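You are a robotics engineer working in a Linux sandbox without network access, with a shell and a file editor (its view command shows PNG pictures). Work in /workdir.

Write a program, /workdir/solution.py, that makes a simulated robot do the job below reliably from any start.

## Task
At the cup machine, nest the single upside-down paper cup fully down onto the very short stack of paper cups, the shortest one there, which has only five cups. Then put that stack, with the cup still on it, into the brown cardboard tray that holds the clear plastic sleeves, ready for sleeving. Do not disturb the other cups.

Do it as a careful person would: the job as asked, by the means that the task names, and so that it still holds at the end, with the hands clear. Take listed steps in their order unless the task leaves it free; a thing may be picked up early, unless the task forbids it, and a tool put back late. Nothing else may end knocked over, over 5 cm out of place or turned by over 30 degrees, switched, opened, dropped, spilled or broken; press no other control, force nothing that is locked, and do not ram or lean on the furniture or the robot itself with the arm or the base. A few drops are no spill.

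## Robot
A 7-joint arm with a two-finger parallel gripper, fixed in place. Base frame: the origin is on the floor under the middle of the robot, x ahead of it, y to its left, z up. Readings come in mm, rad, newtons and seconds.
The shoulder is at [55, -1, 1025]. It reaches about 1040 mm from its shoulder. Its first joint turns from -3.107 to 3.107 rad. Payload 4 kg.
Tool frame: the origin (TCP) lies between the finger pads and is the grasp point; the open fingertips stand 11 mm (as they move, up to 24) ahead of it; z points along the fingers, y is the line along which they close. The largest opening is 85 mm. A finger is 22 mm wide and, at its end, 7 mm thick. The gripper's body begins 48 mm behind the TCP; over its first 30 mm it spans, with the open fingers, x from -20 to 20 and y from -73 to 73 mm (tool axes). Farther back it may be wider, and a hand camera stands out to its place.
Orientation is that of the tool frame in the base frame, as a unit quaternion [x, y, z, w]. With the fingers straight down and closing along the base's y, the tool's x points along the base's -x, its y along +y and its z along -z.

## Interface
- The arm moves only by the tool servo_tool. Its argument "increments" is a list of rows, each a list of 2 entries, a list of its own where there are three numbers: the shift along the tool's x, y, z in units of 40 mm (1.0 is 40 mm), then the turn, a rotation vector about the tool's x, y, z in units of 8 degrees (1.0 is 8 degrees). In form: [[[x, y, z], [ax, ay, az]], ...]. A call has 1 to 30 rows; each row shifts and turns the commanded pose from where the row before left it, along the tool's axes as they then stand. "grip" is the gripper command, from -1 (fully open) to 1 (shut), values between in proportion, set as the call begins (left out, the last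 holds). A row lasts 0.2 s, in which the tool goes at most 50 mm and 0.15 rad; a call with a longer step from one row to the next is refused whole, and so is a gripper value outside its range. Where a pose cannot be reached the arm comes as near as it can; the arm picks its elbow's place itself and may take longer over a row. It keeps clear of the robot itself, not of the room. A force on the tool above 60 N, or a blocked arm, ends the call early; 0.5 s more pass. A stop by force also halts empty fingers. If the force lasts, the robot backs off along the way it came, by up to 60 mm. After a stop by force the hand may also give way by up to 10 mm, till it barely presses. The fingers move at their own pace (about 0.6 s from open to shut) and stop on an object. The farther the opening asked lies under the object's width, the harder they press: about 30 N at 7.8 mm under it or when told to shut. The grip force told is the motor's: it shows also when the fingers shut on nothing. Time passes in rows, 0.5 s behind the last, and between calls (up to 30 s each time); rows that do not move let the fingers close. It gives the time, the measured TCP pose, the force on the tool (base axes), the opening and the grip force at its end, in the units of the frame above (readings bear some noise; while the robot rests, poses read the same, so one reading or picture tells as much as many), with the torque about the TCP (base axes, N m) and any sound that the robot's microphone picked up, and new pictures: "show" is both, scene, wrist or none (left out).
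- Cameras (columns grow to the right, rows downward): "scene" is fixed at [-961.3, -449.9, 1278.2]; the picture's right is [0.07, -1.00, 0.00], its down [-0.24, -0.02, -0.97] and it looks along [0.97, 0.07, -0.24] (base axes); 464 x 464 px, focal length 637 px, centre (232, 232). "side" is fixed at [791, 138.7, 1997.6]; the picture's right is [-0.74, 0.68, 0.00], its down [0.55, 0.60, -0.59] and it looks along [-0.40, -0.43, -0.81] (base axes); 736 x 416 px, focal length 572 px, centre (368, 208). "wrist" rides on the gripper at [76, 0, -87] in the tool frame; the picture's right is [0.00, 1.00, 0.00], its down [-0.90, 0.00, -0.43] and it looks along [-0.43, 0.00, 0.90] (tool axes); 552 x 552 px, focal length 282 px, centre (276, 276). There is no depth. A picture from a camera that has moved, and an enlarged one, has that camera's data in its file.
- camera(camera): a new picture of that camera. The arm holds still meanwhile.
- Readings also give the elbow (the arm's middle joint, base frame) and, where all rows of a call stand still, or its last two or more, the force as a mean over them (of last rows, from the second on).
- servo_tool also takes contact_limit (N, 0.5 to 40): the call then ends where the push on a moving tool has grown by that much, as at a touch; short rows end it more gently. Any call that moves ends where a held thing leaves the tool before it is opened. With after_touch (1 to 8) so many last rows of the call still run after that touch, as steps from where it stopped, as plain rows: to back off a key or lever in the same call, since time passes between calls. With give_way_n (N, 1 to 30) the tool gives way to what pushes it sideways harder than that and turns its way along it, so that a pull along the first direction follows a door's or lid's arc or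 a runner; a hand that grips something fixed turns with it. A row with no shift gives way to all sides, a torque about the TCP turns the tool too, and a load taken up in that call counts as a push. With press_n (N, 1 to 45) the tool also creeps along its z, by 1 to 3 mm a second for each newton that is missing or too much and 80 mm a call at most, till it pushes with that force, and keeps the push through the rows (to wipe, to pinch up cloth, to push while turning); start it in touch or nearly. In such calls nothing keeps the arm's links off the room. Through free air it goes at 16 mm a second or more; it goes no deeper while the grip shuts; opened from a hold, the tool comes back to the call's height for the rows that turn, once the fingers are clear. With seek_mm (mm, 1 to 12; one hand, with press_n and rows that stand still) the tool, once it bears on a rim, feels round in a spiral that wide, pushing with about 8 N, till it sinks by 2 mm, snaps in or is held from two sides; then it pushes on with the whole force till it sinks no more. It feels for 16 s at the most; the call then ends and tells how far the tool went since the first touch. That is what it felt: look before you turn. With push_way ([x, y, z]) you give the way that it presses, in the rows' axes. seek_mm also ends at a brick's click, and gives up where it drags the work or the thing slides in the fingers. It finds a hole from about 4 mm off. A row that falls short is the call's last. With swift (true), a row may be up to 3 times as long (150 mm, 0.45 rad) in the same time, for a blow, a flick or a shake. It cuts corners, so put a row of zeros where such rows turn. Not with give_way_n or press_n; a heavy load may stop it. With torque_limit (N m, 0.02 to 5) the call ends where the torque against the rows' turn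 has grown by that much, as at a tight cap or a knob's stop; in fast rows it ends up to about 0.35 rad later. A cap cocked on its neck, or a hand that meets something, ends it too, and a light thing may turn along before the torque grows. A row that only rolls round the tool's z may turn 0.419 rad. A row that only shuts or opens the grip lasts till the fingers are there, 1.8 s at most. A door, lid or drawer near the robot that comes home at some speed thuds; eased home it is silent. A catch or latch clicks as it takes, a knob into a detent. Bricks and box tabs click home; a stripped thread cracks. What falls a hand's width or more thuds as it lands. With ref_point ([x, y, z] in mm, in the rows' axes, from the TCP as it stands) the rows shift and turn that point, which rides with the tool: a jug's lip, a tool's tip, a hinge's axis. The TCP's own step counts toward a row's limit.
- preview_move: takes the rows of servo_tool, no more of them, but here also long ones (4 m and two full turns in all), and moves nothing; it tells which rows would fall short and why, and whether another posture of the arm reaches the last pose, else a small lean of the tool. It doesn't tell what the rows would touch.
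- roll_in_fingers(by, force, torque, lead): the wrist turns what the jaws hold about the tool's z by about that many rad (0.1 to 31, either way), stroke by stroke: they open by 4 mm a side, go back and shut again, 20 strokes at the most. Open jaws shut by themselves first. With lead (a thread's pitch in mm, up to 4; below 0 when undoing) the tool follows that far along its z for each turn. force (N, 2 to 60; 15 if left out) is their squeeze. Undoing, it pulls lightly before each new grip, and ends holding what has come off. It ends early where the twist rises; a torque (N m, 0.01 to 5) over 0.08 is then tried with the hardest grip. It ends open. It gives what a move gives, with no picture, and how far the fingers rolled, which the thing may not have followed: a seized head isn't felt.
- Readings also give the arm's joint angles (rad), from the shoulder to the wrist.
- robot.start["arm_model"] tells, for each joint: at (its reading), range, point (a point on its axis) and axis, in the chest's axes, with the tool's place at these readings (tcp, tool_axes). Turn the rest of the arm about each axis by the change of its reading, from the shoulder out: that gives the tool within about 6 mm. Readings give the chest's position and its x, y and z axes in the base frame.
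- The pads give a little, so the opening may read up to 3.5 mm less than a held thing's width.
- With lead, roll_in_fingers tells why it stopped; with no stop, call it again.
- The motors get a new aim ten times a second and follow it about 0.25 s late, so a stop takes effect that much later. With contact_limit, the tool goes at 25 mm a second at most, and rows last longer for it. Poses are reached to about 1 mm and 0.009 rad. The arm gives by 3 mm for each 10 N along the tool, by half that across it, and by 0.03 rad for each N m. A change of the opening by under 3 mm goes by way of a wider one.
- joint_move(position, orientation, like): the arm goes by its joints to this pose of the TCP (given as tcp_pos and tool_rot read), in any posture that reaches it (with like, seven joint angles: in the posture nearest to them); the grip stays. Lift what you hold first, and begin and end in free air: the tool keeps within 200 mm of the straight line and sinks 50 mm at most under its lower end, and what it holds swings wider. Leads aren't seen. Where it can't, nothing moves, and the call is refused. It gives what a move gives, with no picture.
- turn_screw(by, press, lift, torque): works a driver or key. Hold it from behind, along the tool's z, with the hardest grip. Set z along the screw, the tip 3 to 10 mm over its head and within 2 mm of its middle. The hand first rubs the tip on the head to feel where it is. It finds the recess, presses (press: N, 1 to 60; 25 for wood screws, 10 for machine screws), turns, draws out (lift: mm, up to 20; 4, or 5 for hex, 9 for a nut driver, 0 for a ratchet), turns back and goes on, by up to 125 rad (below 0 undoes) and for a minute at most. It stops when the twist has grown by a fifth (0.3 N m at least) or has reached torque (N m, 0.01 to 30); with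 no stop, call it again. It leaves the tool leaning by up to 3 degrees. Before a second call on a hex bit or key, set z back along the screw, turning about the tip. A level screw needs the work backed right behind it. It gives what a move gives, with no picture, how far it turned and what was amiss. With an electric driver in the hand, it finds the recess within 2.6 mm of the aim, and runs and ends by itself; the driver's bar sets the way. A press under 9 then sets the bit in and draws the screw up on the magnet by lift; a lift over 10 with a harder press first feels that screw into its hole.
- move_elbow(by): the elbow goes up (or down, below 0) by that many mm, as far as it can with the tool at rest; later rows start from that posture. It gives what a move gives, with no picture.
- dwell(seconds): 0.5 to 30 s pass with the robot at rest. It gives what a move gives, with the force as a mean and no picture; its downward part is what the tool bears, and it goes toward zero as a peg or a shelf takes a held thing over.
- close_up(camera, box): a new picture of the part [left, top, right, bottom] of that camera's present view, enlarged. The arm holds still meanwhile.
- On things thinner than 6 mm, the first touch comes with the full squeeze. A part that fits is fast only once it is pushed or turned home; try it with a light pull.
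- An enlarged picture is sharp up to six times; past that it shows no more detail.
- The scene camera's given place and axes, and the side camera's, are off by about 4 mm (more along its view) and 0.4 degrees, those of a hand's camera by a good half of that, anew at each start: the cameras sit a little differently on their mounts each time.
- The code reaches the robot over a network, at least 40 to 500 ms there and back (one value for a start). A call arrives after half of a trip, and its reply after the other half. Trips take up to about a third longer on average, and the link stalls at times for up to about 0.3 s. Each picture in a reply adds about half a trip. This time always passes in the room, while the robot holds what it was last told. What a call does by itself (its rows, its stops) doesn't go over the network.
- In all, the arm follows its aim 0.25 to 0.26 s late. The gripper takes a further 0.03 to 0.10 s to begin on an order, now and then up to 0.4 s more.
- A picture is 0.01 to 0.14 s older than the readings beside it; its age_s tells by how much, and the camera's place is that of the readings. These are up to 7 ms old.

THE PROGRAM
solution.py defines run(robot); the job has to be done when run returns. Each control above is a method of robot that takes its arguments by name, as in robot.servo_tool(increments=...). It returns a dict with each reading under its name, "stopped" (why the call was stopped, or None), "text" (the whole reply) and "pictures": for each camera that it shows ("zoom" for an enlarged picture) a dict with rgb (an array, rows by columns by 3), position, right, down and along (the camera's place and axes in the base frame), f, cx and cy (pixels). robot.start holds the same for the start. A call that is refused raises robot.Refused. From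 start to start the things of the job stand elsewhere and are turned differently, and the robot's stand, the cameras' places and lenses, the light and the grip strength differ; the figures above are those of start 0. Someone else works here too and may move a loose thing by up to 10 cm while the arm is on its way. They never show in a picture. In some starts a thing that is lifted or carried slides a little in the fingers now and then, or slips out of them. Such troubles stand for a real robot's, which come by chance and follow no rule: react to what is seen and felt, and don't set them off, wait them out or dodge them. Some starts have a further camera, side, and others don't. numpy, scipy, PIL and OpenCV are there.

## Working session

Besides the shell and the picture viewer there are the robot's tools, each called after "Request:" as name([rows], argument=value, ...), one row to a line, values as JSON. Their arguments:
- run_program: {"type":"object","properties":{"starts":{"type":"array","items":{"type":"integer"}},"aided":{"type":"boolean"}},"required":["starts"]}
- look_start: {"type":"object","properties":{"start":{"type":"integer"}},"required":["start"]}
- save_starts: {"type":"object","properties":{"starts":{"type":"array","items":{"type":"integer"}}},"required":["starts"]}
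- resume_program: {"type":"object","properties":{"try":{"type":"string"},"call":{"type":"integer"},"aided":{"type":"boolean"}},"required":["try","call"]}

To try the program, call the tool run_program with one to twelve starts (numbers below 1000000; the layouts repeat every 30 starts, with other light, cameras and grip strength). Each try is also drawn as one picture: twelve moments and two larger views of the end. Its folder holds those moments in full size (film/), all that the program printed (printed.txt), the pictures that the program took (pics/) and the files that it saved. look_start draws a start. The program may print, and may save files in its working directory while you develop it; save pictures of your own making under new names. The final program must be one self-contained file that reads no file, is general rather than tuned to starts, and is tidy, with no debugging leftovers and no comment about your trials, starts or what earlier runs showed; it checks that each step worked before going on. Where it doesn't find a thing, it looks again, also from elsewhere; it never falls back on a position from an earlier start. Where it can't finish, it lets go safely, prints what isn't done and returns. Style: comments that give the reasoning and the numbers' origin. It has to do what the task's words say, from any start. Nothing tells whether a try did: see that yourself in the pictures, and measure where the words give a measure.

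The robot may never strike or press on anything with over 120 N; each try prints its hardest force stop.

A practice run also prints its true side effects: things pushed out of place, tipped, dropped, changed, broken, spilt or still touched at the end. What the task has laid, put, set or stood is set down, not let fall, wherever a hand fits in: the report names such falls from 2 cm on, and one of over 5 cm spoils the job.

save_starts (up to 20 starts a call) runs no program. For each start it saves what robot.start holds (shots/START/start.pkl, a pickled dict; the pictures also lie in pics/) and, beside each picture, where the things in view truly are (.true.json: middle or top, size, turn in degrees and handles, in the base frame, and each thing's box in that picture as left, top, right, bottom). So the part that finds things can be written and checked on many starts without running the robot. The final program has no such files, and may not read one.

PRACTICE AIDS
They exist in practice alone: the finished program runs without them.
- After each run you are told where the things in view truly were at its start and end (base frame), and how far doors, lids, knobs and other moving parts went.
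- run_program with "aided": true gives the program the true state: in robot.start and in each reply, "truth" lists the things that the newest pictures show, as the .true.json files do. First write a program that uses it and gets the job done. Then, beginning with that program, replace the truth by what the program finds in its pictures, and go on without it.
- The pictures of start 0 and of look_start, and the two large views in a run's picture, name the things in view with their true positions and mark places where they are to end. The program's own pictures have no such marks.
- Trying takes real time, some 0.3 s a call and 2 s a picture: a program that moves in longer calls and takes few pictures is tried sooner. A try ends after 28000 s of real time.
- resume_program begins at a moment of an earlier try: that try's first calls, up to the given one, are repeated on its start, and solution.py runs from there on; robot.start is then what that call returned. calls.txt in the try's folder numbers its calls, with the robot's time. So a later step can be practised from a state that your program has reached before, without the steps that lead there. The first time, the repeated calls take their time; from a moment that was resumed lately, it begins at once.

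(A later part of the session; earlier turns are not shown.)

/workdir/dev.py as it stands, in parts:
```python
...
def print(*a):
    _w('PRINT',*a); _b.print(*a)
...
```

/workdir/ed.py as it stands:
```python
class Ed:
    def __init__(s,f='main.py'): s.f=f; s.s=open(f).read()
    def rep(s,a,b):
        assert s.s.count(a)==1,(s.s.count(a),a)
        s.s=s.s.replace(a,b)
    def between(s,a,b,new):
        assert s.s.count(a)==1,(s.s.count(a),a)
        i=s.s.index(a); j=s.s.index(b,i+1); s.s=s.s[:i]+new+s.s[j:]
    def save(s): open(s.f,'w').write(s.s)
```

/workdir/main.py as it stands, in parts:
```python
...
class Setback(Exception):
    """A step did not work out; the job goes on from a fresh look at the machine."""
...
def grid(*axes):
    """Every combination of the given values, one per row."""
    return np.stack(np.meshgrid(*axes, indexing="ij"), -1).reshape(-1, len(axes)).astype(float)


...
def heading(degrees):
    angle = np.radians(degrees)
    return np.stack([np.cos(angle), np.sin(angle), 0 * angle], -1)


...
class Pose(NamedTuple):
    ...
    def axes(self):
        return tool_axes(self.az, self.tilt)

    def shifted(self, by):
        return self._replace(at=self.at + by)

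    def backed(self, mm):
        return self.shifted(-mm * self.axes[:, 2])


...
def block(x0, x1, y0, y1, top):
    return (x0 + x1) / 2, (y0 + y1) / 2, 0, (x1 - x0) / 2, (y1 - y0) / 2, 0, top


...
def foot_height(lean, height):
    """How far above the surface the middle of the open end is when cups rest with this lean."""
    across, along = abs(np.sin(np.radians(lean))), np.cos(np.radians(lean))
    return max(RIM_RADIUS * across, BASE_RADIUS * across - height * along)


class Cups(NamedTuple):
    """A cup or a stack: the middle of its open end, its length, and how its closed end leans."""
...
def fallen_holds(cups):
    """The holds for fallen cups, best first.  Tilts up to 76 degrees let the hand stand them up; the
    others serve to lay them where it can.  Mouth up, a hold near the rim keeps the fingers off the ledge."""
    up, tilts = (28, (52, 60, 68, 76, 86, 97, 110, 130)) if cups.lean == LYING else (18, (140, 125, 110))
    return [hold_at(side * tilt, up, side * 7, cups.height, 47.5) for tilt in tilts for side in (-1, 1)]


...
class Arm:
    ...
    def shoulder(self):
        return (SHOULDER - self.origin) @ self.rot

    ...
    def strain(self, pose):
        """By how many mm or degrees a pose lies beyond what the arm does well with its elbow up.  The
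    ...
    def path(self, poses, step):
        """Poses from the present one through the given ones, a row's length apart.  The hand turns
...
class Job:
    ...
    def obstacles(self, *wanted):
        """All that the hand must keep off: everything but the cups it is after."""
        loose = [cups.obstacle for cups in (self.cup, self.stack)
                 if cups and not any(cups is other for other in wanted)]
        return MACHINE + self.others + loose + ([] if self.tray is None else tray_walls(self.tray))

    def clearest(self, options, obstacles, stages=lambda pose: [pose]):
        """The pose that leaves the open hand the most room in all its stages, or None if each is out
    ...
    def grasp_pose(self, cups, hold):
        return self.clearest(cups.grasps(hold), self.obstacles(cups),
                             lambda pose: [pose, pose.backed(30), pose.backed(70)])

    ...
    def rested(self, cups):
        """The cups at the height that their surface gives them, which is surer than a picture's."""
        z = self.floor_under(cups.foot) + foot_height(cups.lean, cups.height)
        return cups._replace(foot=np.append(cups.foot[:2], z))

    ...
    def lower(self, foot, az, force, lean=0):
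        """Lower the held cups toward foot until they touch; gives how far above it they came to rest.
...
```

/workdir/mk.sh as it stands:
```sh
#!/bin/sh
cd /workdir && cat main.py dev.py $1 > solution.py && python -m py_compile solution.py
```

```bash
cd /workdir; cat > /tmp/e.py <<'E'
import sys; sys.path.insert(0,'/workdir')
from ed import Ed
e=Ed()
e.rep('''    block(-177, 400, -900, -512, 1500),         # cabinet on the right
''','''    block(-177, 400, -900, -512, 1500),         # cabinet on the right
    block(-169, 0, 360, 900, 1000),             # the ledge beyond the survey counts as full of stacks
''')
e.rep('''        self.lower(cups.foot, pose.az, 3, lean)
''','''        if self.lower(cups.foot, pose.az, 3, lean) > 12:
            raise Setback("the hand met something above the ledge")
''')
e.rep('range(-490, 400, 6)','range(-490, 340, 6)')
e.rep('(140, 200, 260)','(120, 170, 220)')
e.save()
E
python /tmp/e.py; cat > t_mc2.py <<'E'
import numpy as np, main as m, t_g, time
from multiprocessing import Pool
def aside(j,hold):
    for lean, azs in ((0, m.COMPASS), (m.LYING, (90, 270)), (-m.LYING, (90, 270))):
        feet = m.grid([-90], (120, 170, 220), [m.LEDGE + m.foot_height(lean, hold.height)])
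        pose = j.clearest([hold.pose(foot, az, lean) for foot in feet for az in azs], j.obstacles(),
                             lambda pose: [pose, pose.backed(70), pose.shifted(30 * m.UP)])
        if pose:
            j.arm.aim=pose.at,pose.axes
            c=m.Cups(pose.at+pose.axes@hold.foot,hold.height,abs(lean),pose.az+180*(lean>0)); return c
def test(a):
    run,k0=a; j=t_g.job(run,k0); aim=j.arm.aim; rng=np.random.default_rng(0); s=f'{run} {j.arm.shoulder.round()}\n'
    for H in (50,75):
        for lean in (97.,180.):
            r=[]
            for i in range(10):
                tw=rng.uniform(0,360); mid=np.array([rng.uniform(-140,-40),rng.uniform(30,200),0])
                c=j.rested(m.Cups(mid-(lean==97)*H/2*m.heading(tw),H,lean,tw)); q=''
                for go in range(4):
                    j.arm.aim=aim
                    h=next((h for h in m.fallen_holds(c) if j.grasp_pose(c,h)),None)
                    if not h: q+='X'; break
                    c=aside(j,h); q+=f'{h.tilt}'
                    if not c: q+='!'; break
                    q+=f'({c.foot[1]:.0f},{c.toward%360:.0f})'
                    if not c.lean: q+='U'; break
                r.append(q)
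            s+=f' H{H} lean {lean} {" ".join(r)}\n'
    return s
if __name__=='__main__':
    with Pool(2) as p:
        for s in p.map(test,[('024_start7',10),('019_start104',5)],1): print(s)
E
time python t_mc2.py
```

```text
024_start7 [-579.    2. 1025.]
 H50 lean 97.0 X -130(120,270)-86(220,270)-52(170,160)U 68(170,330)U X -68(170,160)U X X -110(170,270)-68(170,160)U 60(170,330)U -130(120,270)-86(220,270)-52(170,160)U
 H50 lean 180.0 -140(220,90)86(120,90)-68(170,160)U -140(220,90)86(120,90)-68(170,160)U -140(220,90)86(120,90)-68(170,160)U -140(220,90)86(120,90)-68(170,160)U -140(220,90)86(120,90)-68(170,160)U -140(220,90)86(120,90)-68(170,160)U -140(220,90)86(120,90)-68(170,160)U -140(220,90)86(120,90)-68(170,160)U -140(220,90)86(120,90)-68(170,160)U -140(220,90)86(120,90)-68(170,160)U
 H75 lean 97.0 X 60(170,330)U X -110(170,270)-68(170,160)U 60(170,330)U -52(170,160)U -97(170,270)-68(170,160)U 52(170,320)U -52(170,160)U 76(220,340)U
 H75 lean 180.0 -125(120,270)-86(220,270)-52(170,160)U -140(220,90)86(120,90)-68(170,160)U -140(220,90)86(120,90)-68(170,160)U -140(220,90)86(120,90)-68(170,160)U -140(220,90)86(120,90)-68(170,160)U -140(220,90)86(120,90)-68(170,160)U -140(220,90)86(120,90)-68(170,160)U -140(220,90)86(120,90)-68(170,160)U -140(220,90)86(120,90)-68(170,160)U -140(220,90)86(120,90)-68(170,160)U

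019_start104 [-579.  100. 1025.]
 H50 lean 97.0 X -130(120,270)-86(220,270)-52(120,150)U 68(220,330)U X -68(220,160)U X X -110(170,270)-68(220,160)U 52(170,320)U -130(120,270)-86(220,270)-52(120,150)U
 H50 lean 180.0 -140(220,90)86(120,90)-68(220,160)U -140(220,90)86(120,90)-68(220,160)U -140(220,90)86(120,90)-68(220,160)U -140(220,90)86(120,90)-68(220,160)U -140(220,90)86(120,90)-68(220,160)U -140(220,90)86(120,90)-68(220,160)U -140(220,90)86(120,90)-68(220,160)U -140(220,90)86(120,90)-68(220,160)U -140(220,90)86(120,90)-68(220,160)U -140(220,90)86(120,90)-68(220,160)U
 H75 lean 97.0 X 60(170,320)U X -110(170,270)-68(220,160)U 60(170,320)U 52(170,320)U -97(170,270)-68(220,160)U 60(170,320)U 52(170,320)U -86(220,270)-52(120,150)U
 H75 lean 180.0 -125(120,270)-86(220,270)-52(120,150)U -140(220,90)86(120,90)-68(220,160)U -140(220,90)86(120,90)-68(220,160)U -140(220,90)86(120,90)-68(220,160)U -140(220,90)86(120,90)-68(220,160)U -140(220,90)86(120,90)-68(220,160)U -140(220,90)86(120,90)-68(220,160)U -140(220,90)86(120,90)-68(220,160)U -140(220,90)86(120,90)-68(220,160)U -140(220,90)86(120,90)-68(220,160)U

real	0m22.945s
user	0m42.616s
sys	0m1.940s
```

```bash
cd /workdir; (cat inj.py; echo "_PLAN={8:'stack_back',10:'cup_beside',12:'cup_top',13:'stack_tray',14:'cup_beside',15:'stack_back'}") > /tmp/x.py; ./mk.sh /tmp/x.py; echo ok
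```

```text
ok
```

Request:
run_program(starts=[8,10,12,13,14,15], aided=true)

```text
start 8: the program ran to its end; ended at 381 s after 147 calls; force stops 0; side effects: none; picture: runs/026_start8/film.png
truly, at the start (base frame, mm): paper cup stack middle [524.0, -401.0, 970.0], turned -141.0 degrees; cardboard tray middle [93.0, -648.0, 784.0], turned -135.0 degrees; top cup middle [324.0, -349.0, 872.0], turned 61.0 degrees; top cup middle [288.0, -389.0, 876.0], turned -105.0 degrees; top cup middle [301.0, -446.0, 880.0], turned -135.0 degrees; top cup middle [301.0, -507.0, 918.0], turned -80.0 degrees; top cup middle [363.0, -524.0, 939.0], turned 15.0 degrees; paper cup stack middle [326.0, -349.0, 821.0], turned 61.0 degrees; top cup middle [410.0, -546.0, 977.0], turned -168.0 degrees; top cup middle [343.0, -476.0, 880.0], turned 135.0 degrees; paper cup stack middle [289.0, -388.0, 823.0], turned -105.0 degrees; top cup middle [224.0, -470.0, 859.0], turned 134.0 degrees; paper cup stack middle [301.0, -508.0, 865.0], turned -80.0 degrees; paper cup stack middle [302.0, -445.0, 825.0], turned -135.0 degrees; paper cup stack middle [363.0, -525.0, 886.0], turned 15.0 degrees; paper cup stack middle [410.0, -546.0, 924.0], turned -168.0 degrees
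truly, at the end (base frame, mm): paper cup stack middle [95.0, -665.0, 797.0], turned 154.0 degrees; cardboard tray middle [93.0, -648.0, 784.0], turned -135.0 degrees; top cup middle [674.0, -123.0, 947.0], turned 85.0 degrees; top cup middle [716.0, -5.0, 956.0], turned -106.0 degrees; paper cup stack middle [674.0, -123.0, 895.0], turned 85.0 degrees; paper cup stack middle [717.0, -5.0, 903.0], turned -106.0 degrees; paper cup stack middle [674.0, -122.0, 809.0], turned 85.0 degrees; top cup middle [541.0, 145.0, 876.0], turned 66.0 degrees; counted cup stack middle [622.0, 78.0, 823.0], turned -160.0 degrees; paper cup stack middle [717.0, -4.0, 813.0], turned -106.0 degrees; counted cup stack middle [541.0, 145.0, 823.0], turned 66.0 degrees; deck stop button middle [563.0, -451.0, 955.0], slid to -0.0 (shut 0.0, open 3.0); top cup middle [467.0, 212.0, 876.0], turned -135.0 degrees; deck start button middle [544.0, -469.0, 955.0], slid to -0.0 (shut 0.0, open 3.0); top cup middle [324.0, -349.0, 872.0], turned 61.0 degrees
truly, parts that move: deck stop button slides from 0 (shut) to 3 (open) mm: -0 at the start, -0 to -0 on the way, -0 at the end; deck start button slides from 0 (shut) to 3 (open) mm: -0 at the start, -0 to -0 on the way, -0 at the end; main switch turns from 0 (shut) to 90 (open) degrees: 90 at the start, 90 to 90 on the way, 90 at the end; green start button slides from 0 (shut) to 4 (open) mm: -0 at the start, -0 to -0 on the way, -0 at the end; red stop button slides from 0 (shut) to 4 (open) mm: -0 at the start, -0 to -0 on the way, -0 at the end; mould carousel turns from 0 (shut) to 360 (open) degrees: 0 at the start, 0 to 0 on the way, 0 at the end
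SCENARIO stack_back
Setback: injected
Done: the cup is nested on the short stack, and the stack stands in the tray.

start 10: the program ran to its end; ended at 382 s after 135 calls; force stops 0; side effects: none; picture: runs/026_start10/film.png
truly, at the start (base frame, mm): paper cup stack middle [660.0, 81.0, 970.0], turned -162.0 degrees; cardboard tray middle [524.0, -392.0, 784.0], turned -90.0 degrees; top cup middle [476.0, -18.0, 872.0], turned 106.0 degrees; top cup middle [478.0, -72.0, 876.0], turned -60.0 degrees; top cup middle [528.0, -103.0, 880.0], turned -90.0 degrees; top cup middle [571.0, -146.0, 918.0], turned -35.0 degrees; paper cup stack middle [477.0, -16.0, 821.0], turned 106.0 degrees; top cup middle [627.0, -114.0, 939.0], turned 60.0 degrees; paper cup stack middle [479.0, -70.0, 823.0], turned -60.0 degrees; top cup middle [579.0, -94.0, 880.0], turned 180.0 degrees; top cup middle [676.0, -96.0, 977.0], turned -123.0 degrees; top cup middle [491.0, -174.0, 859.0], turned 179.0 degrees; paper cup stack middle [529.0, -102.0, 825.0], turned -90.0 degrees; paper cup stack middle [572.0, -147.0, 865.0], turned -35.0 degrees; paper cup stack middle [627.0, -115.0, 886.0], turned 60.0 degrees; deck start button middle [717.0, 53.0, 955.0], slid to -0.0 (shut 0.0, open 3.0)
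truly, at the end (base frame, mm): paper cup stack middle [660.0, 81.0, 970.0], turned -162.0 degrees; cardboard tray middle [524.0, -392.0, 784.0], turned -90.0 degrees; deck stop button middle [717.0, 79.0, 955.0], slid to -0.0 (shut 0.0, open 3.0); deck start button middle [717.0, 53.0, 955.0], slid to -0.0 (shut 0.0, open 3.0); top cup middle [758.0, -40.0, 964.0], turned 13.0 degrees; top cup middle [676.0, -96.0, 977.0], turned -123.0 degrees; top cup middle [715.0, -129.0, 993.0], turned 137.0 degrees; top cup middle [733.0, -83.0, 939.0], turned 178.0 degrees; paper cup stack middle [757.0, -39.0, 911.0], turned 13.0 degrees; paper cup stack middle [676.0, -96.0, 924.0], turned -123.0 degrees; top cup middle [627.0, -114.0, 939.0], turned 60.0 degrees; paper cup stack middle [714.0, -131.0, 941.0], turned 137.0 degrees; top cup middle [753.0, -166.0, 1002.0], turned -102.0 degrees; paper cup stack middle [733.0, -83.0, 886.0], turned 178.0 degrees; paper cup stack middle [627.0, -115.0, 886.0], turned 60.0 degrees; short shell stack middle [912.0, 67.0, 952.0], turned 30.0 degrees
truly, parts that move: deck start button slides from 0 (shut) to 3 (open) mm: -0 at the start, -0 to -0 on the way, -0 at the end; deck stop button slides from 0 (shut) to 3 (open) mm: -0 at the start, -0 to -0 on the way, -0 at the end; main switch turns from 0 (shut) to 90 (open) degrees: 90 at the start, 90 to 90 on the way, 90 at the end; green start button slides from 0 (shut) to 4 (open) mm: -0 at the start, -0 to -0 on the way, -0 at the end; red stop button slides from 0 (shut) to 4 (open) mm: -0 at the start, -0 to -0 on the way, -0 at the end
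SCENARIO cup_beside
Setback: injected
Setback: the single cup is neither in sight nor down on the stack
Setback: the single cup is neither in sight nor down on the stack
Setback: the single cup is neither in sight nor down on the stack
Setback: the single cup is neither in sight nor down on the stack
Not done: the cup is not known to be nested, and the stack is not known to stand in the tray (the single cup is neither in sight nor down on the stack).

start 12: the program ran to its end; ended at 244 s after 107 calls; force stops 0; side effects: none; picture: runs/026_start12/film.png
truly, at the start (base frame, mm): paper cup stack middle [529.0, -424.0, 970.0], turned 96.0 degrees; cardboard tray middle [93.0, -648.0, 784.0], turned -135.0 degrees; top cup middle [324.0, -349.0, 872.0], turned 61.0 degrees; top cup middle [288.0, -389.0, 876.0], turned -105.0 degrees; top cup middle [301.0, -446.0, 880.0], turned -135.0 degrees; top cup middle [301.0, -507.0, 918.0], turned -80.0 degrees; paper cup stack middle [326.0, -349.0, 821.0], turned 61.0 degrees; paper cup stack middle [289.0, -388.0, 823.0], turned -105.0 degrees; top cup middle [363.0, -524.0, 939.0], turned 15.0 degrees; top cup middle [343.0, -476.0, 880.0], turned 135.0 degrees; top cup middle [224.0, -470.0, 859.0], turned 134.0 degrees; top cup middle [410.0, -546.0, 977.0], turned -168.0 degrees; paper cup stack middle [302.0, -445.0, 825.0], turned -135.0 degrees; paper cup stack middle [301.0, -508.0, 865.0], turned -80.0 degrees; paper cup stack middle [363.0, -525.0, 886.0], turned 15.0 degrees; paper cup stack middle [410.0, -546.0, 924.0], turned -168.0 degrees
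truly, at the end (base frame, mm): paper cup stack middle [97.0, -663.0, 797.0], turned 107.0 degrees; cardboard tray middle [93.0, -648.0, 784.0], turned -135.0 degrees; top cup middle [674.0, -122.0, 947.0], turned 85.0 degrees; top cup middle [716.0, -5.0, 956.0], turned -106.0 degrees; paper cup stack middle [674.0, -122.0, 895.0], turned 85.0 degrees; paper cup stack middle [717.0, -4.0, 903.0], turned -106.0 degrees; top cup middle [622.0, 78.0, 876.0], turned -160.0 degrees; top cup middle [541.0, 145.0, 876.0], turned 66.0 degrees; counted cup stack middle [622.0, 78.0, 823.0], turned -160.0 degrees; paper cup stack middle [674.0, -122.0, 809.0], turned 85.0 degrees; counted cup stack middle [541.0, 145.0, 823.0], turned 66.0 degrees; paper cup stack middle [717.0, -4.0, 813.0], turned -106.0 degrees; top cup middle [467.0, 212.0, 876.0], turned -135.0 degrees; counted cup stack middle [605.0, 216.0, 823.0], turned 133.0 degrees; counted cup stack middle [467.0, 212.0, 823.0], turned -135.0 degrees
truly, parts that move: deck stop button slides from 0 (shut) to 3 (open) mm: -0 at the start, -0 to -0 on the way, -0 at the end; deck start button slides from 0 (shut) to 3 (open) mm: -0 at the start, -0 to -0 on the way, -0 at the end; mould carousel turns from 0 (shut) to 360 (open) degrees: 0 at the start, 0 to 0 on the way, 0 at the end
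SCENARIO cup_top
Setback: injected
Done: the cup is nested on the short stack, and the stack stands in the tray.

start 13: the program ran to its end; ended at 351 s after 130 calls; force stops 0; side effects: deck stack was dropped, not set down; paper cup stack was let fall 15 cm into its place; picture: runs/026_start13/film.png
truly, at the start (base frame, mm): paper cup stack middle [524.0, -419.0, 970.0], turned 19.0 degrees; cardboard tray middle [93.0, -648.0, 784.0], turned -135.0 degrees; top cup middle [288.0, -389.0, 876.0], turned -105.0 degrees; top cup middle [324.0, -349.0, 872.0], turned 61.0 degrees; top cup middle [301.0, -446.0, 880.0], turned -135.0 degrees; top cup middle [301.0, -507.0, 918.0], turned -80.0 degrees; top cup middle [363.0, -524.0, 939.0], turned 15.0 degrees; top cup middle [410.0, -546.0, 977.0], turned -168.0 degrees; top cup middle [343.0, -476.0, 880.0], turned 135.0 degrees; top cup middle [224.0, -470.0, 859.0], turned 134.0 degrees; paper cup stack middle [289.0, -388.0, 823.0], turned -105.0 degrees; paper cup stack middle [326.0, -349.0, 821.0], turned 61.0 degrees; paper cup stack middle [301.0, -508.0, 865.0], turned -80.0 degrees; paper cup stack middle [302.0, -445.0, 825.0], turned -135.0 degrees; paper cup stack middle [363.0, -525.0, 886.0], turned 15.0 degrees; top cup middle [206.0, -518.0, 859.0], turned 174.0 degrees
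truly, at the end (base frame, mm): paper cup stack middle [68.0, -670.0, 797.0], turned 34.0 degrees; cardboard tray middle [93.0, -648.0, 784.0], turned -135.0 degrees; top cup middle [674.0, -122.0, 947.0], turned 85.0 degrees; top cup middle [716.0, -5.0, 956.0], turned -106.0 degrees; paper cup stack middle [674.0, -122.0, 895.0], turned 85.0 degrees; paper cup stack middle [717.0, -4.0, 903.0], turned -106.0 degrees; top cup middle [622.0, 78.0, 876.0], turned -160.0 degrees; top cup middle [541.0, 145.0, 876.0], turned 66.0 degrees; counted cup stack middle [622.0, 78.0, 823.0], turned -160.0 degrees; paper cup stack middle [674.0, -122.0, 809.0], turned 85.0 degrees; paper cup stack middle [717.0, -4.0, 813.0], turned -106.0 degrees; counted cup stack middle [541.0, 145.0, 823.0], turned 66.0 degrees; top cup middle [605.0, 216.0, 876.0], turned 133.0 degrees; top cup middle [467.0, 212.0, 876.0], turned -135.0 degrees; counted cup stack middle [605.0, 216.0, 823.0], turned 133.0 degrees; counted cup stack middle [467.0, 212.0, 823.0], turned -135.0 degrees
truly, parts that move: deck start button slides from 0 (shut) to 3 (open) mm: -0 at the start, -0 to -0 on the way, -0 at the end; deck stop button slides from 0 (shut) to 3 (open) mm: -0 at the start, -0 to -0 on the way, -0 at the end; mould carousel turns from 0 (shut) to 360 (open) degrees: 0 at the start, 0 to 0 on the way, 0 at the end
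SCENARIO stack_tray
Setback: injected
Setback: the cups are no longer where they were
Setback: the cups are no longer where they were
Done: the cup is nested on the short stack, and the stack stands in the tray.

start 14: the program ran to its end; ended at 315 s after 100 calls; force stops 0; side effects: none; picture: runs/026_start14/film.png
truly, at the start (base frame, mm): paper cup stack middle [466.0, -446.0, 970.0], turned -130.0 degrees; cardboard tray middle [58.0, -683.0, 784.0], turned -135.0 degrees; top cup middle [289.0, -385.0, 872.0], turned 61.0 degrees; top cup middle [252.0, -424.0, 876.0], turned -105.0 degrees; top cup middle [265.0, -481.0, 880.0], turned -135.0 degrees; top cup middle [265.0, -543.0, 918.0], turned -80.0 degrees; top cup middle [327.0, -559.0, 939.0], turned 15.0 degrees; top cup middle [375.0, -581.0, 977.0], turned -168.0 degrees; paper cup stack middle [291.0, -384.0, 821.0], turned 61.0 degrees; top cup middle [308.0, -511.0, 880.0], turned 135.0 degrees; paper cup stack middle [254.0, -424.0, 823.0], turned -105.0 degrees; top cup middle [189.0, -505.0, 859.0], turned 134.0 degrees; deck start button middle [509.0, -505.0, 955.0], slid to -0.0 (shut 0.0, open 3.0); paper cup stack middle [375.0, -581.0, 924.0], turned -168.0 degrees; paper cup stack middle [265.0, -544.0, 865.0], turned -80.0 degrees; paper cup stack middle [267.0, -481.0, 825.0], turned -135.0 degrees
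truly, at the end (base frame, mm): paper cup stack middle [466.0, -446.0, 970.0], turned -130.0 degrees; cardboard tray middle [58.0, -683.0, 784.0], turned -135.0 degrees; top cup middle [639.0, -158.0, 947.0], turned 85.0 degrees; top cup middle [681.0, -40.0, 956.0], turned -106.0 degrees; paper cup stack middle [639.0, -158.0, 895.0], turned 85.0 degrees; paper cup stack middle [681.0, -40.0, 903.0], turned -106.0 degrees; top cup middle [587.0, 43.0, 876.0], turned -160.0 degrees; top cup middle [506.0, 110.0, 876.0], turned 66.0 degrees; counted cup stack middle [587.0, 43.0, 823.0], turned -160.0 degrees; paper cup stack middle [639.0, -158.0, 809.0], turned 85.0 degrees; paper cup stack middle [682.0, -39.0, 813.0], turned -106.0 degrees; counted cup stack middle [506.0, 110.0, 823.0], turned 66.0 degrees; top cup middle [569.0, 180.0, 876.0], turned 133.0 degrees; top cup middle [431.0, 177.0, 876.0], turned -135.0 degrees; counted cup stack middle [569.0, 180.0, 823.0], turned 133.0 degrees; counted cup stack middle [431.0, 177.0, 823.0], turned -135.0 degrees
truly, parts that move: deck start button slides from 0 (shut) to 3 (open) mm: -0 at the start, -0 to -0 on the way, -0 at the end; deck stop button slides from 0 (shut) to 3 (open) mm: -0 at the start, -0 to -0 on the way, -0 at the end
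SCENARIO cup_beside
Setback: injected
Setback: no room for the fingers at the cup
Setback: no room for the fingers at the cup
Setback: no room for the fingers at the cup
Setback: no room for the fingers at the cup
Not done: the cup is not known to be nested, and the stack is not known to stand in the tray (no room for the fingers at the cup).

start 15: the program ran to its end; ended at 502 s after 186 calls; force stops 0; side effects: none; picture: runs/026_start15/film.png
truly, at the start (base frame, mm): paper cup stack middle [553.0, -359.0, 970.0], turned 27.0 degrees; cardboard tray middle [128.0, -612.0, 784.0], turned -135.0 degrees; top cup middle [359.0, -314.0, 872.0], turned 61.0 degrees; top cup middle [323.0, -353.0, 876.0], turned -105.0 degrees; top cup middle [398.0, -488.0, 939.0], turned 15.0 degrees; top cup middle [445.0, -510.0, 977.0], turned -168.0 degrees; top cup middle [336.0, -410.0, 880.0], turned -135.0 degrees; top cup middle [336.0, -472.0, 918.0], turned -80.0 degrees; top cup middle [379.0, -440.0, 880.0], turned 135.0 degrees; paper cup stack middle [361.0, -314.0, 821.0], turned 61.0 degrees; deck start button middle [580.0, -434.0, 955.0], slid to -0.0 (shut 0.0, open 3.0); deck stop button middle [598.0, -416.0, 955.0], slid to -0.0 (shut 0.0, open 3.0); paper cup stack middle [446.0, -510.0, 924.0], turned -168.0 degrees; paper cup stack middle [325.0, -353.0, 823.0], turned -105.0 degrees; top cup middle [450.0, -562.0, 993.0], turned 92.0 degrees; paper cup stack middle [398.0, -489.0, 886.0], turned 15.0 degrees
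truly, at the end (base frame, mm): paper cup stack middle [525.0, -225.0, 785.0], turned 87.0 degrees; cardboard tray middle [128.0, -612.0, 784.0], turned -135.0 degrees; top cup middle [525.0, -225.0, 800.0], turned 106.0 degrees; top cup middle [576.0, 180.0, 876.0], turned 66.0 degrees; counted cup stack middle [576.0, 180.0, 823.0], turned 66.0 degrees; top cup middle [502.0, 248.0, 876.0], turned -135.0 degrees; counted cup stack middle [502.0, 248.0, 823.0], turned -135.0 degrees; top cup middle [359.0, -314.0, 872.0], turned 61.0 degrees; paper cup stack middle [361.0, -314.0, 821.0], turned 61.0 degrees; top cup middle [658.0, 113.0, 876.0], turned -160.0 degrees; counted cup stack middle [658.0, 113.0, 823.0], turned -160.0 degrees; paper cup stack middle [710.0, -87.0, 895.0], turned 85.0 degrees; top cup middle [323.0, -353.0, 876.0], turned -105.0 degrees; paper cup stack middle [325.0, -353.0, 823.0], turned -105.0 degrees; paper cup stack middle [710.0, -87.0, 809.0], turned 85.0 degrees; top cup middle [709.0, -87.0, 947.0], turned 85.0 degrees
truly, parts that move: deck start button slides from 0 (shut) to 3 (open) mm: -0 at the start, -0 to -0 on the way, -0 at the end; deck stop button slides from 0 (shut) to 3 (open) mm: -0 at the start, -0 to -0 on the way, -0 at the end
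SCENARIO stack_back
Setback: injected
Setback: the hand met something above the ledge
Setback: no clear way for the hand
Setback: no clear way for the hand
Setback: no clear way for the hand
Setback: no clear way for the hand
Not done: the cup is not known to be nested, and the stack is not known to stand in the tray (no clear way for the hand).
```

```bash
cd /workdir; for s in 15; do echo "#### $s"; sed -n '/INJECT/,$p' runs/026_start$s/log.txt | grep -v "swing \[\|find_t\|look.*az180 t-30 op 8" | cut -c1-190 | sed -n '9,100p'; done; for s in 14 10; do echo "#### $s"; sed -n '/INJECT/,$p' runs/026_start$s/log.txt | grep "fit_out\|cup \[" | cut -c1-190 | head -4; done
```

```text
#### 15
   grip [-66.1 85.7 1061.1] az180 t-45 op 85.1 0.0 T 122.8   
   move [-222.4 -45.2 1166.0] az180 t-30 op 85.1 0.0 T 124.9 q 0.0 -0.4 0.6 1.8 0.4 1.1 -0.2 e[-682.0 -118.0 1411.0]  
== fallen (_,_,_,_,_) 75.00
    fit_outline ([-34.8 -203.2 802.9 28.5],0.55) 21.4s
    fit_outline ([-109.3 85.1 828.2 0.0],0.78) 4.4s
== put_right stack
== pick stack (Hold([-16.9 0.0 -9.3],-140,75.00,47.50),Hold([16.9 0.0 -9.3],140,75.00,47.50),Hold([-18.8 0.0 -4.6],-125,75.00,47.50),Hold([18.8 0.0 -4.6],125,75.00,47.50),Hold([-19.3 0.0 0.4
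   grip [-182.7 344.8 1167.1] az180 t-30 op 60.0 0.1 T 178.4   
   move [-108.8 136.9 861.1] az270 t40 op 60.0 0.1 T 182.6 q -0.2 0.9 -0.0 1.3 0.6 1.4 0.7 e[-303.0 183.0 1292.0]  
   look [-109.1 137.2 861.3] az270 t40 op 60.0 0.0 T 183.4   #19 | st [-109.0 83.2 790.0] t180 | cup [-109.0 83.2 775.0] t180
    fit_outline ([-110.3 85.0 825.8 0.0],0.63) 0.7s
   move [-109.6 120.3 840.5] az270 t40 op 60.0 0.1 T 185.2 q -0.2 0.9 -0.0 1.4 0.6 1.3 0.7 e[-298.0 184.0 1285.0]  
   move [-109.6 120.9 840.9] az270 t40 op 60.0 0.1 T 186.0 q -0.2 0.9 -0.0 1.4 0.6 1.3 0.7 e[-304.0 182.0 1288.0]  
   move [-110.7 91.2 806.5] az270 t40 op 60.0 0.2 T 188.5 q -0.2 0.9 0.0 1.5 0.6 1.2 0.7 e[-289.0 175.0 1276.0]  
   grip [-110.6 91.5 807.0] az270 t40 op 49.7 38.3 T 190.4   
== set_aside
   move [-111.2 92.0 826.7] az270 t40 op 49.7 38.1 T 191.3 q -0.2 0.9 0.0 1.5 0.6 1.3 0.7 e[-297.0 172.0 1287.0]  
   move [-111.0 91.9 847.9] az270 t40 op 49.7 37.8 T 192.3 q -0.2 0.9 0.0 1.5 0.6 1.3 0.7 e[-305.0 167.0 1300.0]  
   move [-90.1 239.6 848.1] az270 t-43 op 49.7 38.8 T 195.5 q -1.2 1.0 -0.8 1.7 -0.1 0.6 1.6 e[-267.0 -149.0 1265.0]  
   raise_elbow [-90.2 239.5 848.2] az270 t-43 op 49.7 37.7 T 197.9 q -0.9 0.8 -0.3 1.7 -0.8 0.8 2.1 e[-278.0 -36.0 1317.0]  
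   move [-89.9 238.4 812.6] az270 t-43 op 49.7 38.1 T 198.9 q -0.9 0.9 -0.3 1.7 -0.9 0.7 2.2 e[-257.0 -42.0 1297.0]  
   look [-90.1 238.2 813.0] az270 t-43 op 49.7 37.9 T 199.7   #20 | st [-91.3 252.2 804.0] t97 | cup [-91.3 267.8 803.0] t97
    fit_outline ([-16.9 -1.3 -11.5 -139.2],0.74) 2.1s
== lower [-90.0 220.0 777.9] 270 3 97.00
   move [-89.3 240.6 782.5] az270 t-43 op 49.7 38.0 T 204.2 q -0.9 0.9 -0.3 1.7 -0.9 0.7 2.3 e[-245.0 -43.0 1273.0] stopped in row 8: the force on the tool changed by as much as was aske 
   look [-89.3 240.6 782.5] az270 t-43 op 49.7 37.7 T 205.0   #21 | st [-90.6 255.8 774.0] t97 | cup [-90.6 269.9 772.0] t97
    fit_outline ([-16.6 -1.1 -11.2 -139.5],0.76) 1.8s
== release
   grip [-89.3 240.6 782.4] az270 t-43 op 60.5 0.1 T 208.1   
   move [-88.4 192.0 834.7] az270 t-43 op 60.5 0.1 T 209.5 q -1.0 0.8 -0.2 1.7 -0.8 0.8 2.2 e[-276.0 -60.0 1310.0]  
== survey [-40.0 30.0 0.0]
   grip [-88.6 192.3 834.3] az270 t-43 op 85.2 0.1 T 210.9   
   move [-243.0 -28.6 1167.3] az180 t-30 op 85.2 0.0 T 214.3 q -1.3 -0.3 -0.2 1.9 -0.3 1.1 0.4 e[-698.0 71.0 1423.0]  
== fallen (_,_,_,_,_) 75.00
    fit_outline ([-92.1 220.8 779.2 90.0],0.84) 21.4s
    fit_outline ([-146.7 -61.4 817.3 0.0],0.56) 4.7s
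== put_right stack
== pick stack <16>
   grip [-202.3 360.0 1166.9] az180 t-30 op 60.3 0.0 T 263.3   
   move [-202.1 359.7 1165.7] az180 t-30 op 60.3 0.0 T 264.3 q 0.2 0.3 -0.0 1.3 0.5 1.3 -1.1 e[-516.0 90.0 1432.0]  
   move [-189.8 263.0 1164.5] az90 t-11 op 60.3 0.1 T 267.7 q 0.0 0.5 0.3 0.9 0.0 1.9 -2.1 e[-438.0 144.0 1395.0]  
   move [-92.2 262.2 850.1] az90 t-11 op 60.3 0.0 T 270.3 q -0.1 0.8 0.3 1.3 -0.0 1.2 -2.1 e[-343.0 207.0 1304.0]  
   look [-92.4 262.2 849.9] az90 t-11 op 60.3 0.0 T 271.2   #27 | st [-93.5 255.8 774.0] t97 | cup [-93.5 269.9 772.0] t97
    fit_outline ([-92.8 220.9 779.6 89.2],0.82) 2.4s
   move [-92.3 257.8 825.1] az89 t-11 op 60.3 0.1 T 274.7 q -0.1 0.9 0.3 1.3 -0.1 1.1 -2.1 e[-335.0 210.0 1300.0]  
   move [-92.5 250.1 781.6] az89 t-11 op 60.3 0.0 T 277.1 q -0.1 0.9 0.3 1.4 -0.1 1.0 -2.1 e[-320.0 215.0 1279.0]  
   grip [-92.4 250.1 781.7] az89 t-11 op 49.9 38.1 T 278.9   
== set_aside
   move [-93.5 249.4 801.0] az89 t-11 op 49.9 38.6 T 279.7 q -0.1 0.9 0.3 1.3 -0.1 1.0 -2.1 e[-327.0 211.0 1289.0]  
   move [-89.8 198.4 811.2] az90 t-11 op 49.9 25.3 T 280.9 q -0.1 0.8 0.3 1.4 -0.0 1.0 -2.0 e[-325.0 182.0 1310.0]  
   look [-89.6 198.3 811.5] az90 t-11 op 49.9 38.5 T 281.7   #28 | st [-89.9 202.7 789.0] t127 | cup [-89.9 215.5 780.0] t126
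    fit_outline ([22.6 -0.4 8.5 112.1],0.71) 2.3s
== lower [-90.0 170.0 777.9] 90 3 -97.00
   move [-89.7 195.7 809.4] az90 t-9 op 49.9 38.3 T 285.3 q -0.2 0.8 0.3 1.5 -0.1 0.9 -1.9 e[-325.0 173.0 1316.0] stopped in row 3: the force on the tool changed by as much as was aske 
   look [-89.7 196.2 809.5] az90 t-9 op 49.9 39.0 T 286.1   #29 | st [-90.6 200.6 787.0] t123 | cup [-90.6 213.3 779.0] t123
    fit_outline ([23.1 0.1 3.0 115.6],0.76) 1.5s
PRINT Setback: the hand met something above the ledge
== free_hand
   move [-89.9 196.0 809.6] az90 t-9 op 49.9 38.7 T 288.6 q -0.2 0.8 0.3 1.5 -0.1 0.9 -2.0 e[-323.0 174.0 1311.0]  
== set_aside
   move [-89.8 196.1 830.0] az90 t-9 op 49.9 39.0 T 289.4 q -0.2 0.8 0.3 1.5 -0.1 1.0 -1.9 e[-331.0 168.0 1321.0]  
   move [-89.8 190.9 818.0] az90 t19 op 49.9 38.7 T 291.1 q -0.6 0.7 -0.1 1.7 -0.4 0.7 -1.4 e[-298.0 32.0 1337.0]  
   look [-89.6 190.7 818.3] az90 t19 op 49.9 38.6 T 291.9   #30 | st [-89.9 205.6 802.0] t96 | cup [-89.9 219.7 800.0] t96
    fit_outline ([22.0 0.0 2.6 116.2],0.73) 1.7s
== lower [-90.0 170.0 777.9] 90 3 -97.00
   move [-90.4 190.3 790.2] az90 t19 op 49.9 38.6 T 295.9 q -0.7 0.8 -0.1 1.7 -0.4 0.7 -1.4 e[-281.0 36.0 1324.0] stopped in row 8: the force on the tool changed by as much as was aske 
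   look [-90.3 190.4 790.2] az90 t19 op 49.9 39.2 T 296.8   #31 | st [-90.6 204.8 774.0] t96 | cup [-90.6 219.0 772.0] t96
    fit_outline ([22.2 -0.2 2.6 116.2],0.75) 2.1s
   grip [-90.2 190.4 790.2] az90 t19 op 59.9 0.2 T 300.2   
   move [-90.5 167.0 856.8] az90 t19 op 59.9 0.1 T 303.6 q -0.7 0.7 -0.0 1.6 -0.4 0.8 -1.4 e[-320.0 25.0 1358.0]  
== survey [-0.0 0.0 0.0]
   grip [-90.4 167.3 856.6] az90 t19 op 84.8 0.1 T 304.8   
   move [-201.7 -62.0 1165.0] az180 t-30 op 84.8 0.1 T 308.5 q -0.5 -0.2 0.4 1.8 -0.0 1.0 0.2 e[-669.0 -22.0 1437.0]  
== fallen (_,_,_,_,_) 75.00
    fit_outline ([-92.3 170.6 780.1 89.2],0.84) 21.3s
    fit_outline ([-143.9 1.4 828.0 0.0],0.58) 4.0s
== put_right stack
== pick stack <16>
   grip [-161.6 330.1 1166.8] az180 t-30 op 60.1 0.0 T 358.7   
   move [-162.6 329.3 1091.1] az180 t-30 op 60.1 0.0 T 360.0 q 0.2 0.3 0.1 1.5 0.4 1.0 -1.1 e[-510.0 91.0 1430.0]  
   move [-120.0 224.5 1092.7] az89 t-21 op 60.1 0.1 T 363.5 q 0.0 0.7 0.4 0.9 0.1 1.8 -2.0 e[-395.0 182.0 1356.0]  
   move [-91.1 224.2 847.5] az89 t-21 op 60.1 0.1 T 365.7 q 0.0 0.9 0.4 1.3 0.0 1.2 -2.1 e[-343.0 231.0 1291.0]  
   look [-91.3 224.3 847.8] az89 t-21 op 60.1 0.0 T 366.5   #37 | st [-92.1 204.8 774.0] t97 | cup [-92.1 219.0 772.0] t97
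    fit_outline ([-92.2 170.9 779.9 88.8],0.82) 2.0s
   move [-90.8 215.3 823.6] az89 t-21 op 60.1 0.1 T 369.7 q 0.0 0.9 0.4 1.3 0.0 1.2 -2.1 e[-336.0 232.0 1281.0]  
   move [-92.0 200.6 780.3] az89 t-21 op 60.1 0.1 T 372.1 q -0.0 1.0 0.4 1.4 0.0 1.1 -2.1 e[-325.0 238.0 1266.0]  
   move [-91.1 199.7 781.8] az89 t-21 op 60.1 0.1 T 373.0 q -0.0 1.0 0.4 1.4 0.0 1.1 -2.1 e[-323.0 236.0 1266.0]  
   grip [-91.5 199.5 781.8] az89 t-21 op 50.0 37.9 T 374.7   
== set_aside
   move [-92.1 198.9 801.6] az89 t-21 op 50.0 38.1 T 375.6 q -0.0 0.9 0.4 1.4 0.0 1.1 -2.1 e[-330.0 231.0 1277.0]  
PRINT Setback: no clear way for the hand
== free_hand
#### 14
    fit_outline ([-36.6 55.9 769.4 297.8],0.60) 20.3s
    fit_outline ([-34.2 47.0 805.2 0.0],0.67) 5.0s
    fit_outline ([-27.3 39.7 755.5 0.0],0.84) 1.7s
    fit_outline ([-39.9 61.6 779.2 300.0],0.64) 19.2s
#### 10
    fit_outline ([-129.9 131.8 774.6 195.5],0.64) 21.9s
    fit_outline ([-33.9 -32.4 790.2 0.0],0.57) 4.9s
    fit_outline ([38.8 85.4 937.7 0.0],0.63) 0.7s
   look [-162.5 159.9 1166.3] az180 t-30 op 85.0 0.1 T 185.0   #19 | st [39.0 86.0 970.0] t0 | cup [-156.0 123.0 772.0] t96
```

```bash
cd /workdir; sed -n '/T 375.6/,$p' runs/026_start15/log.txt | grep -v "swing \[\|find_t\|look.*az180 t-30 op 8" | cut -c1-190 | head -50
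```

```text
   move [-92.1 198.9 801.6] az89 t-21 op 50.0 38.1 T 375.6 q -0.0 0.9 0.4 1.4 0.0 1.1 -2.1 e[-330.0 231.0 1277.0]  
PRINT Setback: no clear way for the hand
== free_hand
   move [-91.9 199.1 801.7] az89 t-21 op 50.0 38.2 T 379.1 q -0.0 0.9 0.4 1.3 0.0 1.1 -2.1 e[-330.0 231.0 1277.0]  
== set_aside
   move [-91.8 198.9 822.5] az89 t-21 op 50.0 0.2 T 380.0 q -0.0 0.9 0.4 1.3 0.0 1.1 -2.1 e[-338.0 230.0 1286.0]  
   grip [-91.7 199.0 822.3] az89 t-21 op 59.6 0.0 T 383.8   
   move [-91.4 224.3 887.3] az89 t-21 op 59.6 0.1 T 387.2 q 0.0 0.8 0.4 1.2 0.0 1.3 -2.1 e[-357.0 224.0 1304.0]  
== survey [-20.0 15.0 0.0]
   grip [-91.5 224.3 887.0] az89 t-21 op 85.3 0.1 T 388.6   
   move [-221.0 -42.2 1167.7] az180 t-30 op 85.3 0.1 T 392.1 q 0.0 -0.4 0.6 1.8 0.3 1.1 -0.2 e[-679.0 -113.0 1417.0]  
== fallen (_,_,_,_,_) 75.00
    fit_outline ([-106.3 139.8 779.7 84.0],0.85) 22.1s
    fit_outline ([-34.9 -33.4 820.2 0.0],0.54) 4.3s
== put_right stack
== pick stack <16>
   grip [-182.4 344.8 1166.4] az180 t-30 op 60.3 0.2 T 445.6   
   move [-183.2 345.8 1018.6] az264 t29 op 60.3 0.0 T 449.6 q 0.1 0.9 -0.1 0.7 0.4 2.0 0.6 e[-355.0 243.0 1288.0]  
   move [-120.8 201.7 1015.4] az264 t29 op 60.3 0.0 T 451.2 q -0.2 0.7 -0.1 1.0 0.4 1.8 0.8 e[-344.0 152.0 1339.0]  
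   move [-99.5 202.1 842.8] az264 t29 op 60.3 0.1 T 453.0 q -0.2 0.9 -0.1 1.2 0.4 1.4 0.7 e[-293.0 182.0 1271.0]  
   look [-99.8 202.4 843.1] az264 t29 op 60.3 0.1 T 453.9   #43 | st [-103.4 173.7 774.0] t97 | cup [-101.2 188.6 772.0] t97
    fit_outline ([-107.1 140.8 778.8 84.0],0.64) 2.0s
   move [-101.9 191.0 820.9] az264 t29 op 60.3 0.1 T 457.1 q -0.2 0.9 -0.1 1.2 0.5 1.3 0.7 e[-286.0 176.0 1273.0]  
   move [-103.6 168.9 781.5] az264 t29 op 60.3 0.1 T 459.6 q -0.2 1.0 -0.1 1.3 0.5 1.2 0.6 e[-275.0 171.0 1262.0]  
   grip [-103.7 169.1 781.7] az264 t29 op 50.1 38.4 T 461.3   
== set_aside
   move [-103.6 169.2 801.3] az264 t29 op 50.1 38.0 T 462.1 q -0.3 0.9 -0.1 1.3 0.5 1.3 0.6 e[-281.0 170.0 1274.0]  
   move [-103.1 169.4 907.1] az264 t29 op 50.1 38.2 T 464.0 q -0.3 0.8 -0.1 1.2 0.4 1.5 0.7 e[-314.0 150.0 1320.0]  
   move [-96.8 171.4 906.3] az170 t-68 op 50.1 37.9 T 468.8 q 0.1 0.7 0.1 2.4 -1.0 -1.1 0.0 e[-392.0 216.0 1340.0]  
   move [-98.8 171.8 807.7] az170 t-68 op 50.1 37.9 T 470.0 q 0.1 1.1 0.1 2.3 -0.9 -1.3 -0.2 e[-338.0 286.0 1228.0]  
   look [-98.8 171.5 808.2] az170 t-68 op 50.1 38.1 T 470.8   #44 | st [-92.8 168.8 816.0] t1 | cup [-93.5 168.1 831.0] t1
    fit_outline ([-23.1 0.1 15.7 -68.6],0.76) 2.0s
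== lower [-90.0 170.0 750.0] _ 3 0
   move [-95.9 170.7 778.1] az170 t-68 op 50.1 37.8 T 475.3 q 0.1 1.2 0.1 2.3 -0.9 -1.3 -0.3 e[-333.0 298.0 1195.0] stopped in row 8: the force on the tool changed by as much as was aske 
   look [-95.9 170.7 778.1] az170 t-68 op 50.1 37.7 T 476.1   #45 | st [-89.9 167.4 786.0] t1 | cup [-89.9 167.4 801.0] t1
    fit_outline ([-22.9 0.2 16.6 -68.4],0.78) 1.6s
== release
   grip [-95.9 170.6 778.1] az170 t-68 op 60.6 0.1 T 479.0   
   move [-159.9 182.4 804.3] az170 t-68 op 60.6 0.2 T 480.5 q 0.2 1.1 -0.0 2.4 -1.1 -1.3 -0.3 e[-379.0 322.0 1214.0]  
== survey [-40.0 30.0 0.0]
   grip [-159.6 182.5 804.3] az170 t-68 op 85.1 0.0 T 481.7   
PRINT Setback: no clear way for the hand
== free_hand
   move [-159.6 182.5 804.3] az170 t-68 op 85.1 0.1 T 483.2 q 0.2 1.1 -0.0 2.4 -1.1 -1.3 -0.3 e[-379.0 322.0 1214.0]  
   grip [-159.6 182.5 804.3] az170 t-68 op 85.1 0.1 T 484.2   
   move [-224.0 194.4 829.5] az170 t-68 op 85.1 0.0 T 487.7 q 0.4 1.0 -0.1 2.5 -1.3 -1.4 -0.4 e[-442.0 338.0 1237.0]  
== survey [-0.0 0.0 0.0]
   grip [-223.6 193.8 829.3] az170 t-68 op 85.1 0.1 T 488.7   
PRINT Setback: no clear way for the hand
== free_hand
```

```bash
cd /workdir; cat > /tmp/e.py <<'E'
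import sys; sys.path.insert(0,'/workdir')
from ed import Ed
e=Ed()
e.rep('''        that neither of its ends is nearer to."""''','''        that neither of its ends is nearer to.  Failing that, the margins of the reach are used up."""''')
e.rep('allowed = max(self.arm.strain(start), self.arm.strain(goal), 0) + 1','allowed = max(self.arm.strain(start), self.arm.strain(goal), 0)')
e.rep('''        for route in routes:
            path = self.arm.path(route, 20)
            if max(map(self.arm.strain, path)) < allowed and all(''','''        for slack, route in itertools.product((1, 25), routes):
            path = self.arm.path(route, 20)
            if max(map(self.arm.strain, path)) < allowed + slack and all(''')
e.rep('FALLEN_FITS = 0.66 ','FALLEN_FITS = 0.62 ')
e.save()
E
python /tmp/e.py; (cat inj.py; echo "_PLAN={10:'cup_beside',15:'stack_back',16:'cup_beside',17:'stack_back',18:'moved_cup',19:'miss_cup'}") > /tmp/x.py; ./mk.sh /tmp/x.py; echo ok
```

```text
ok
```

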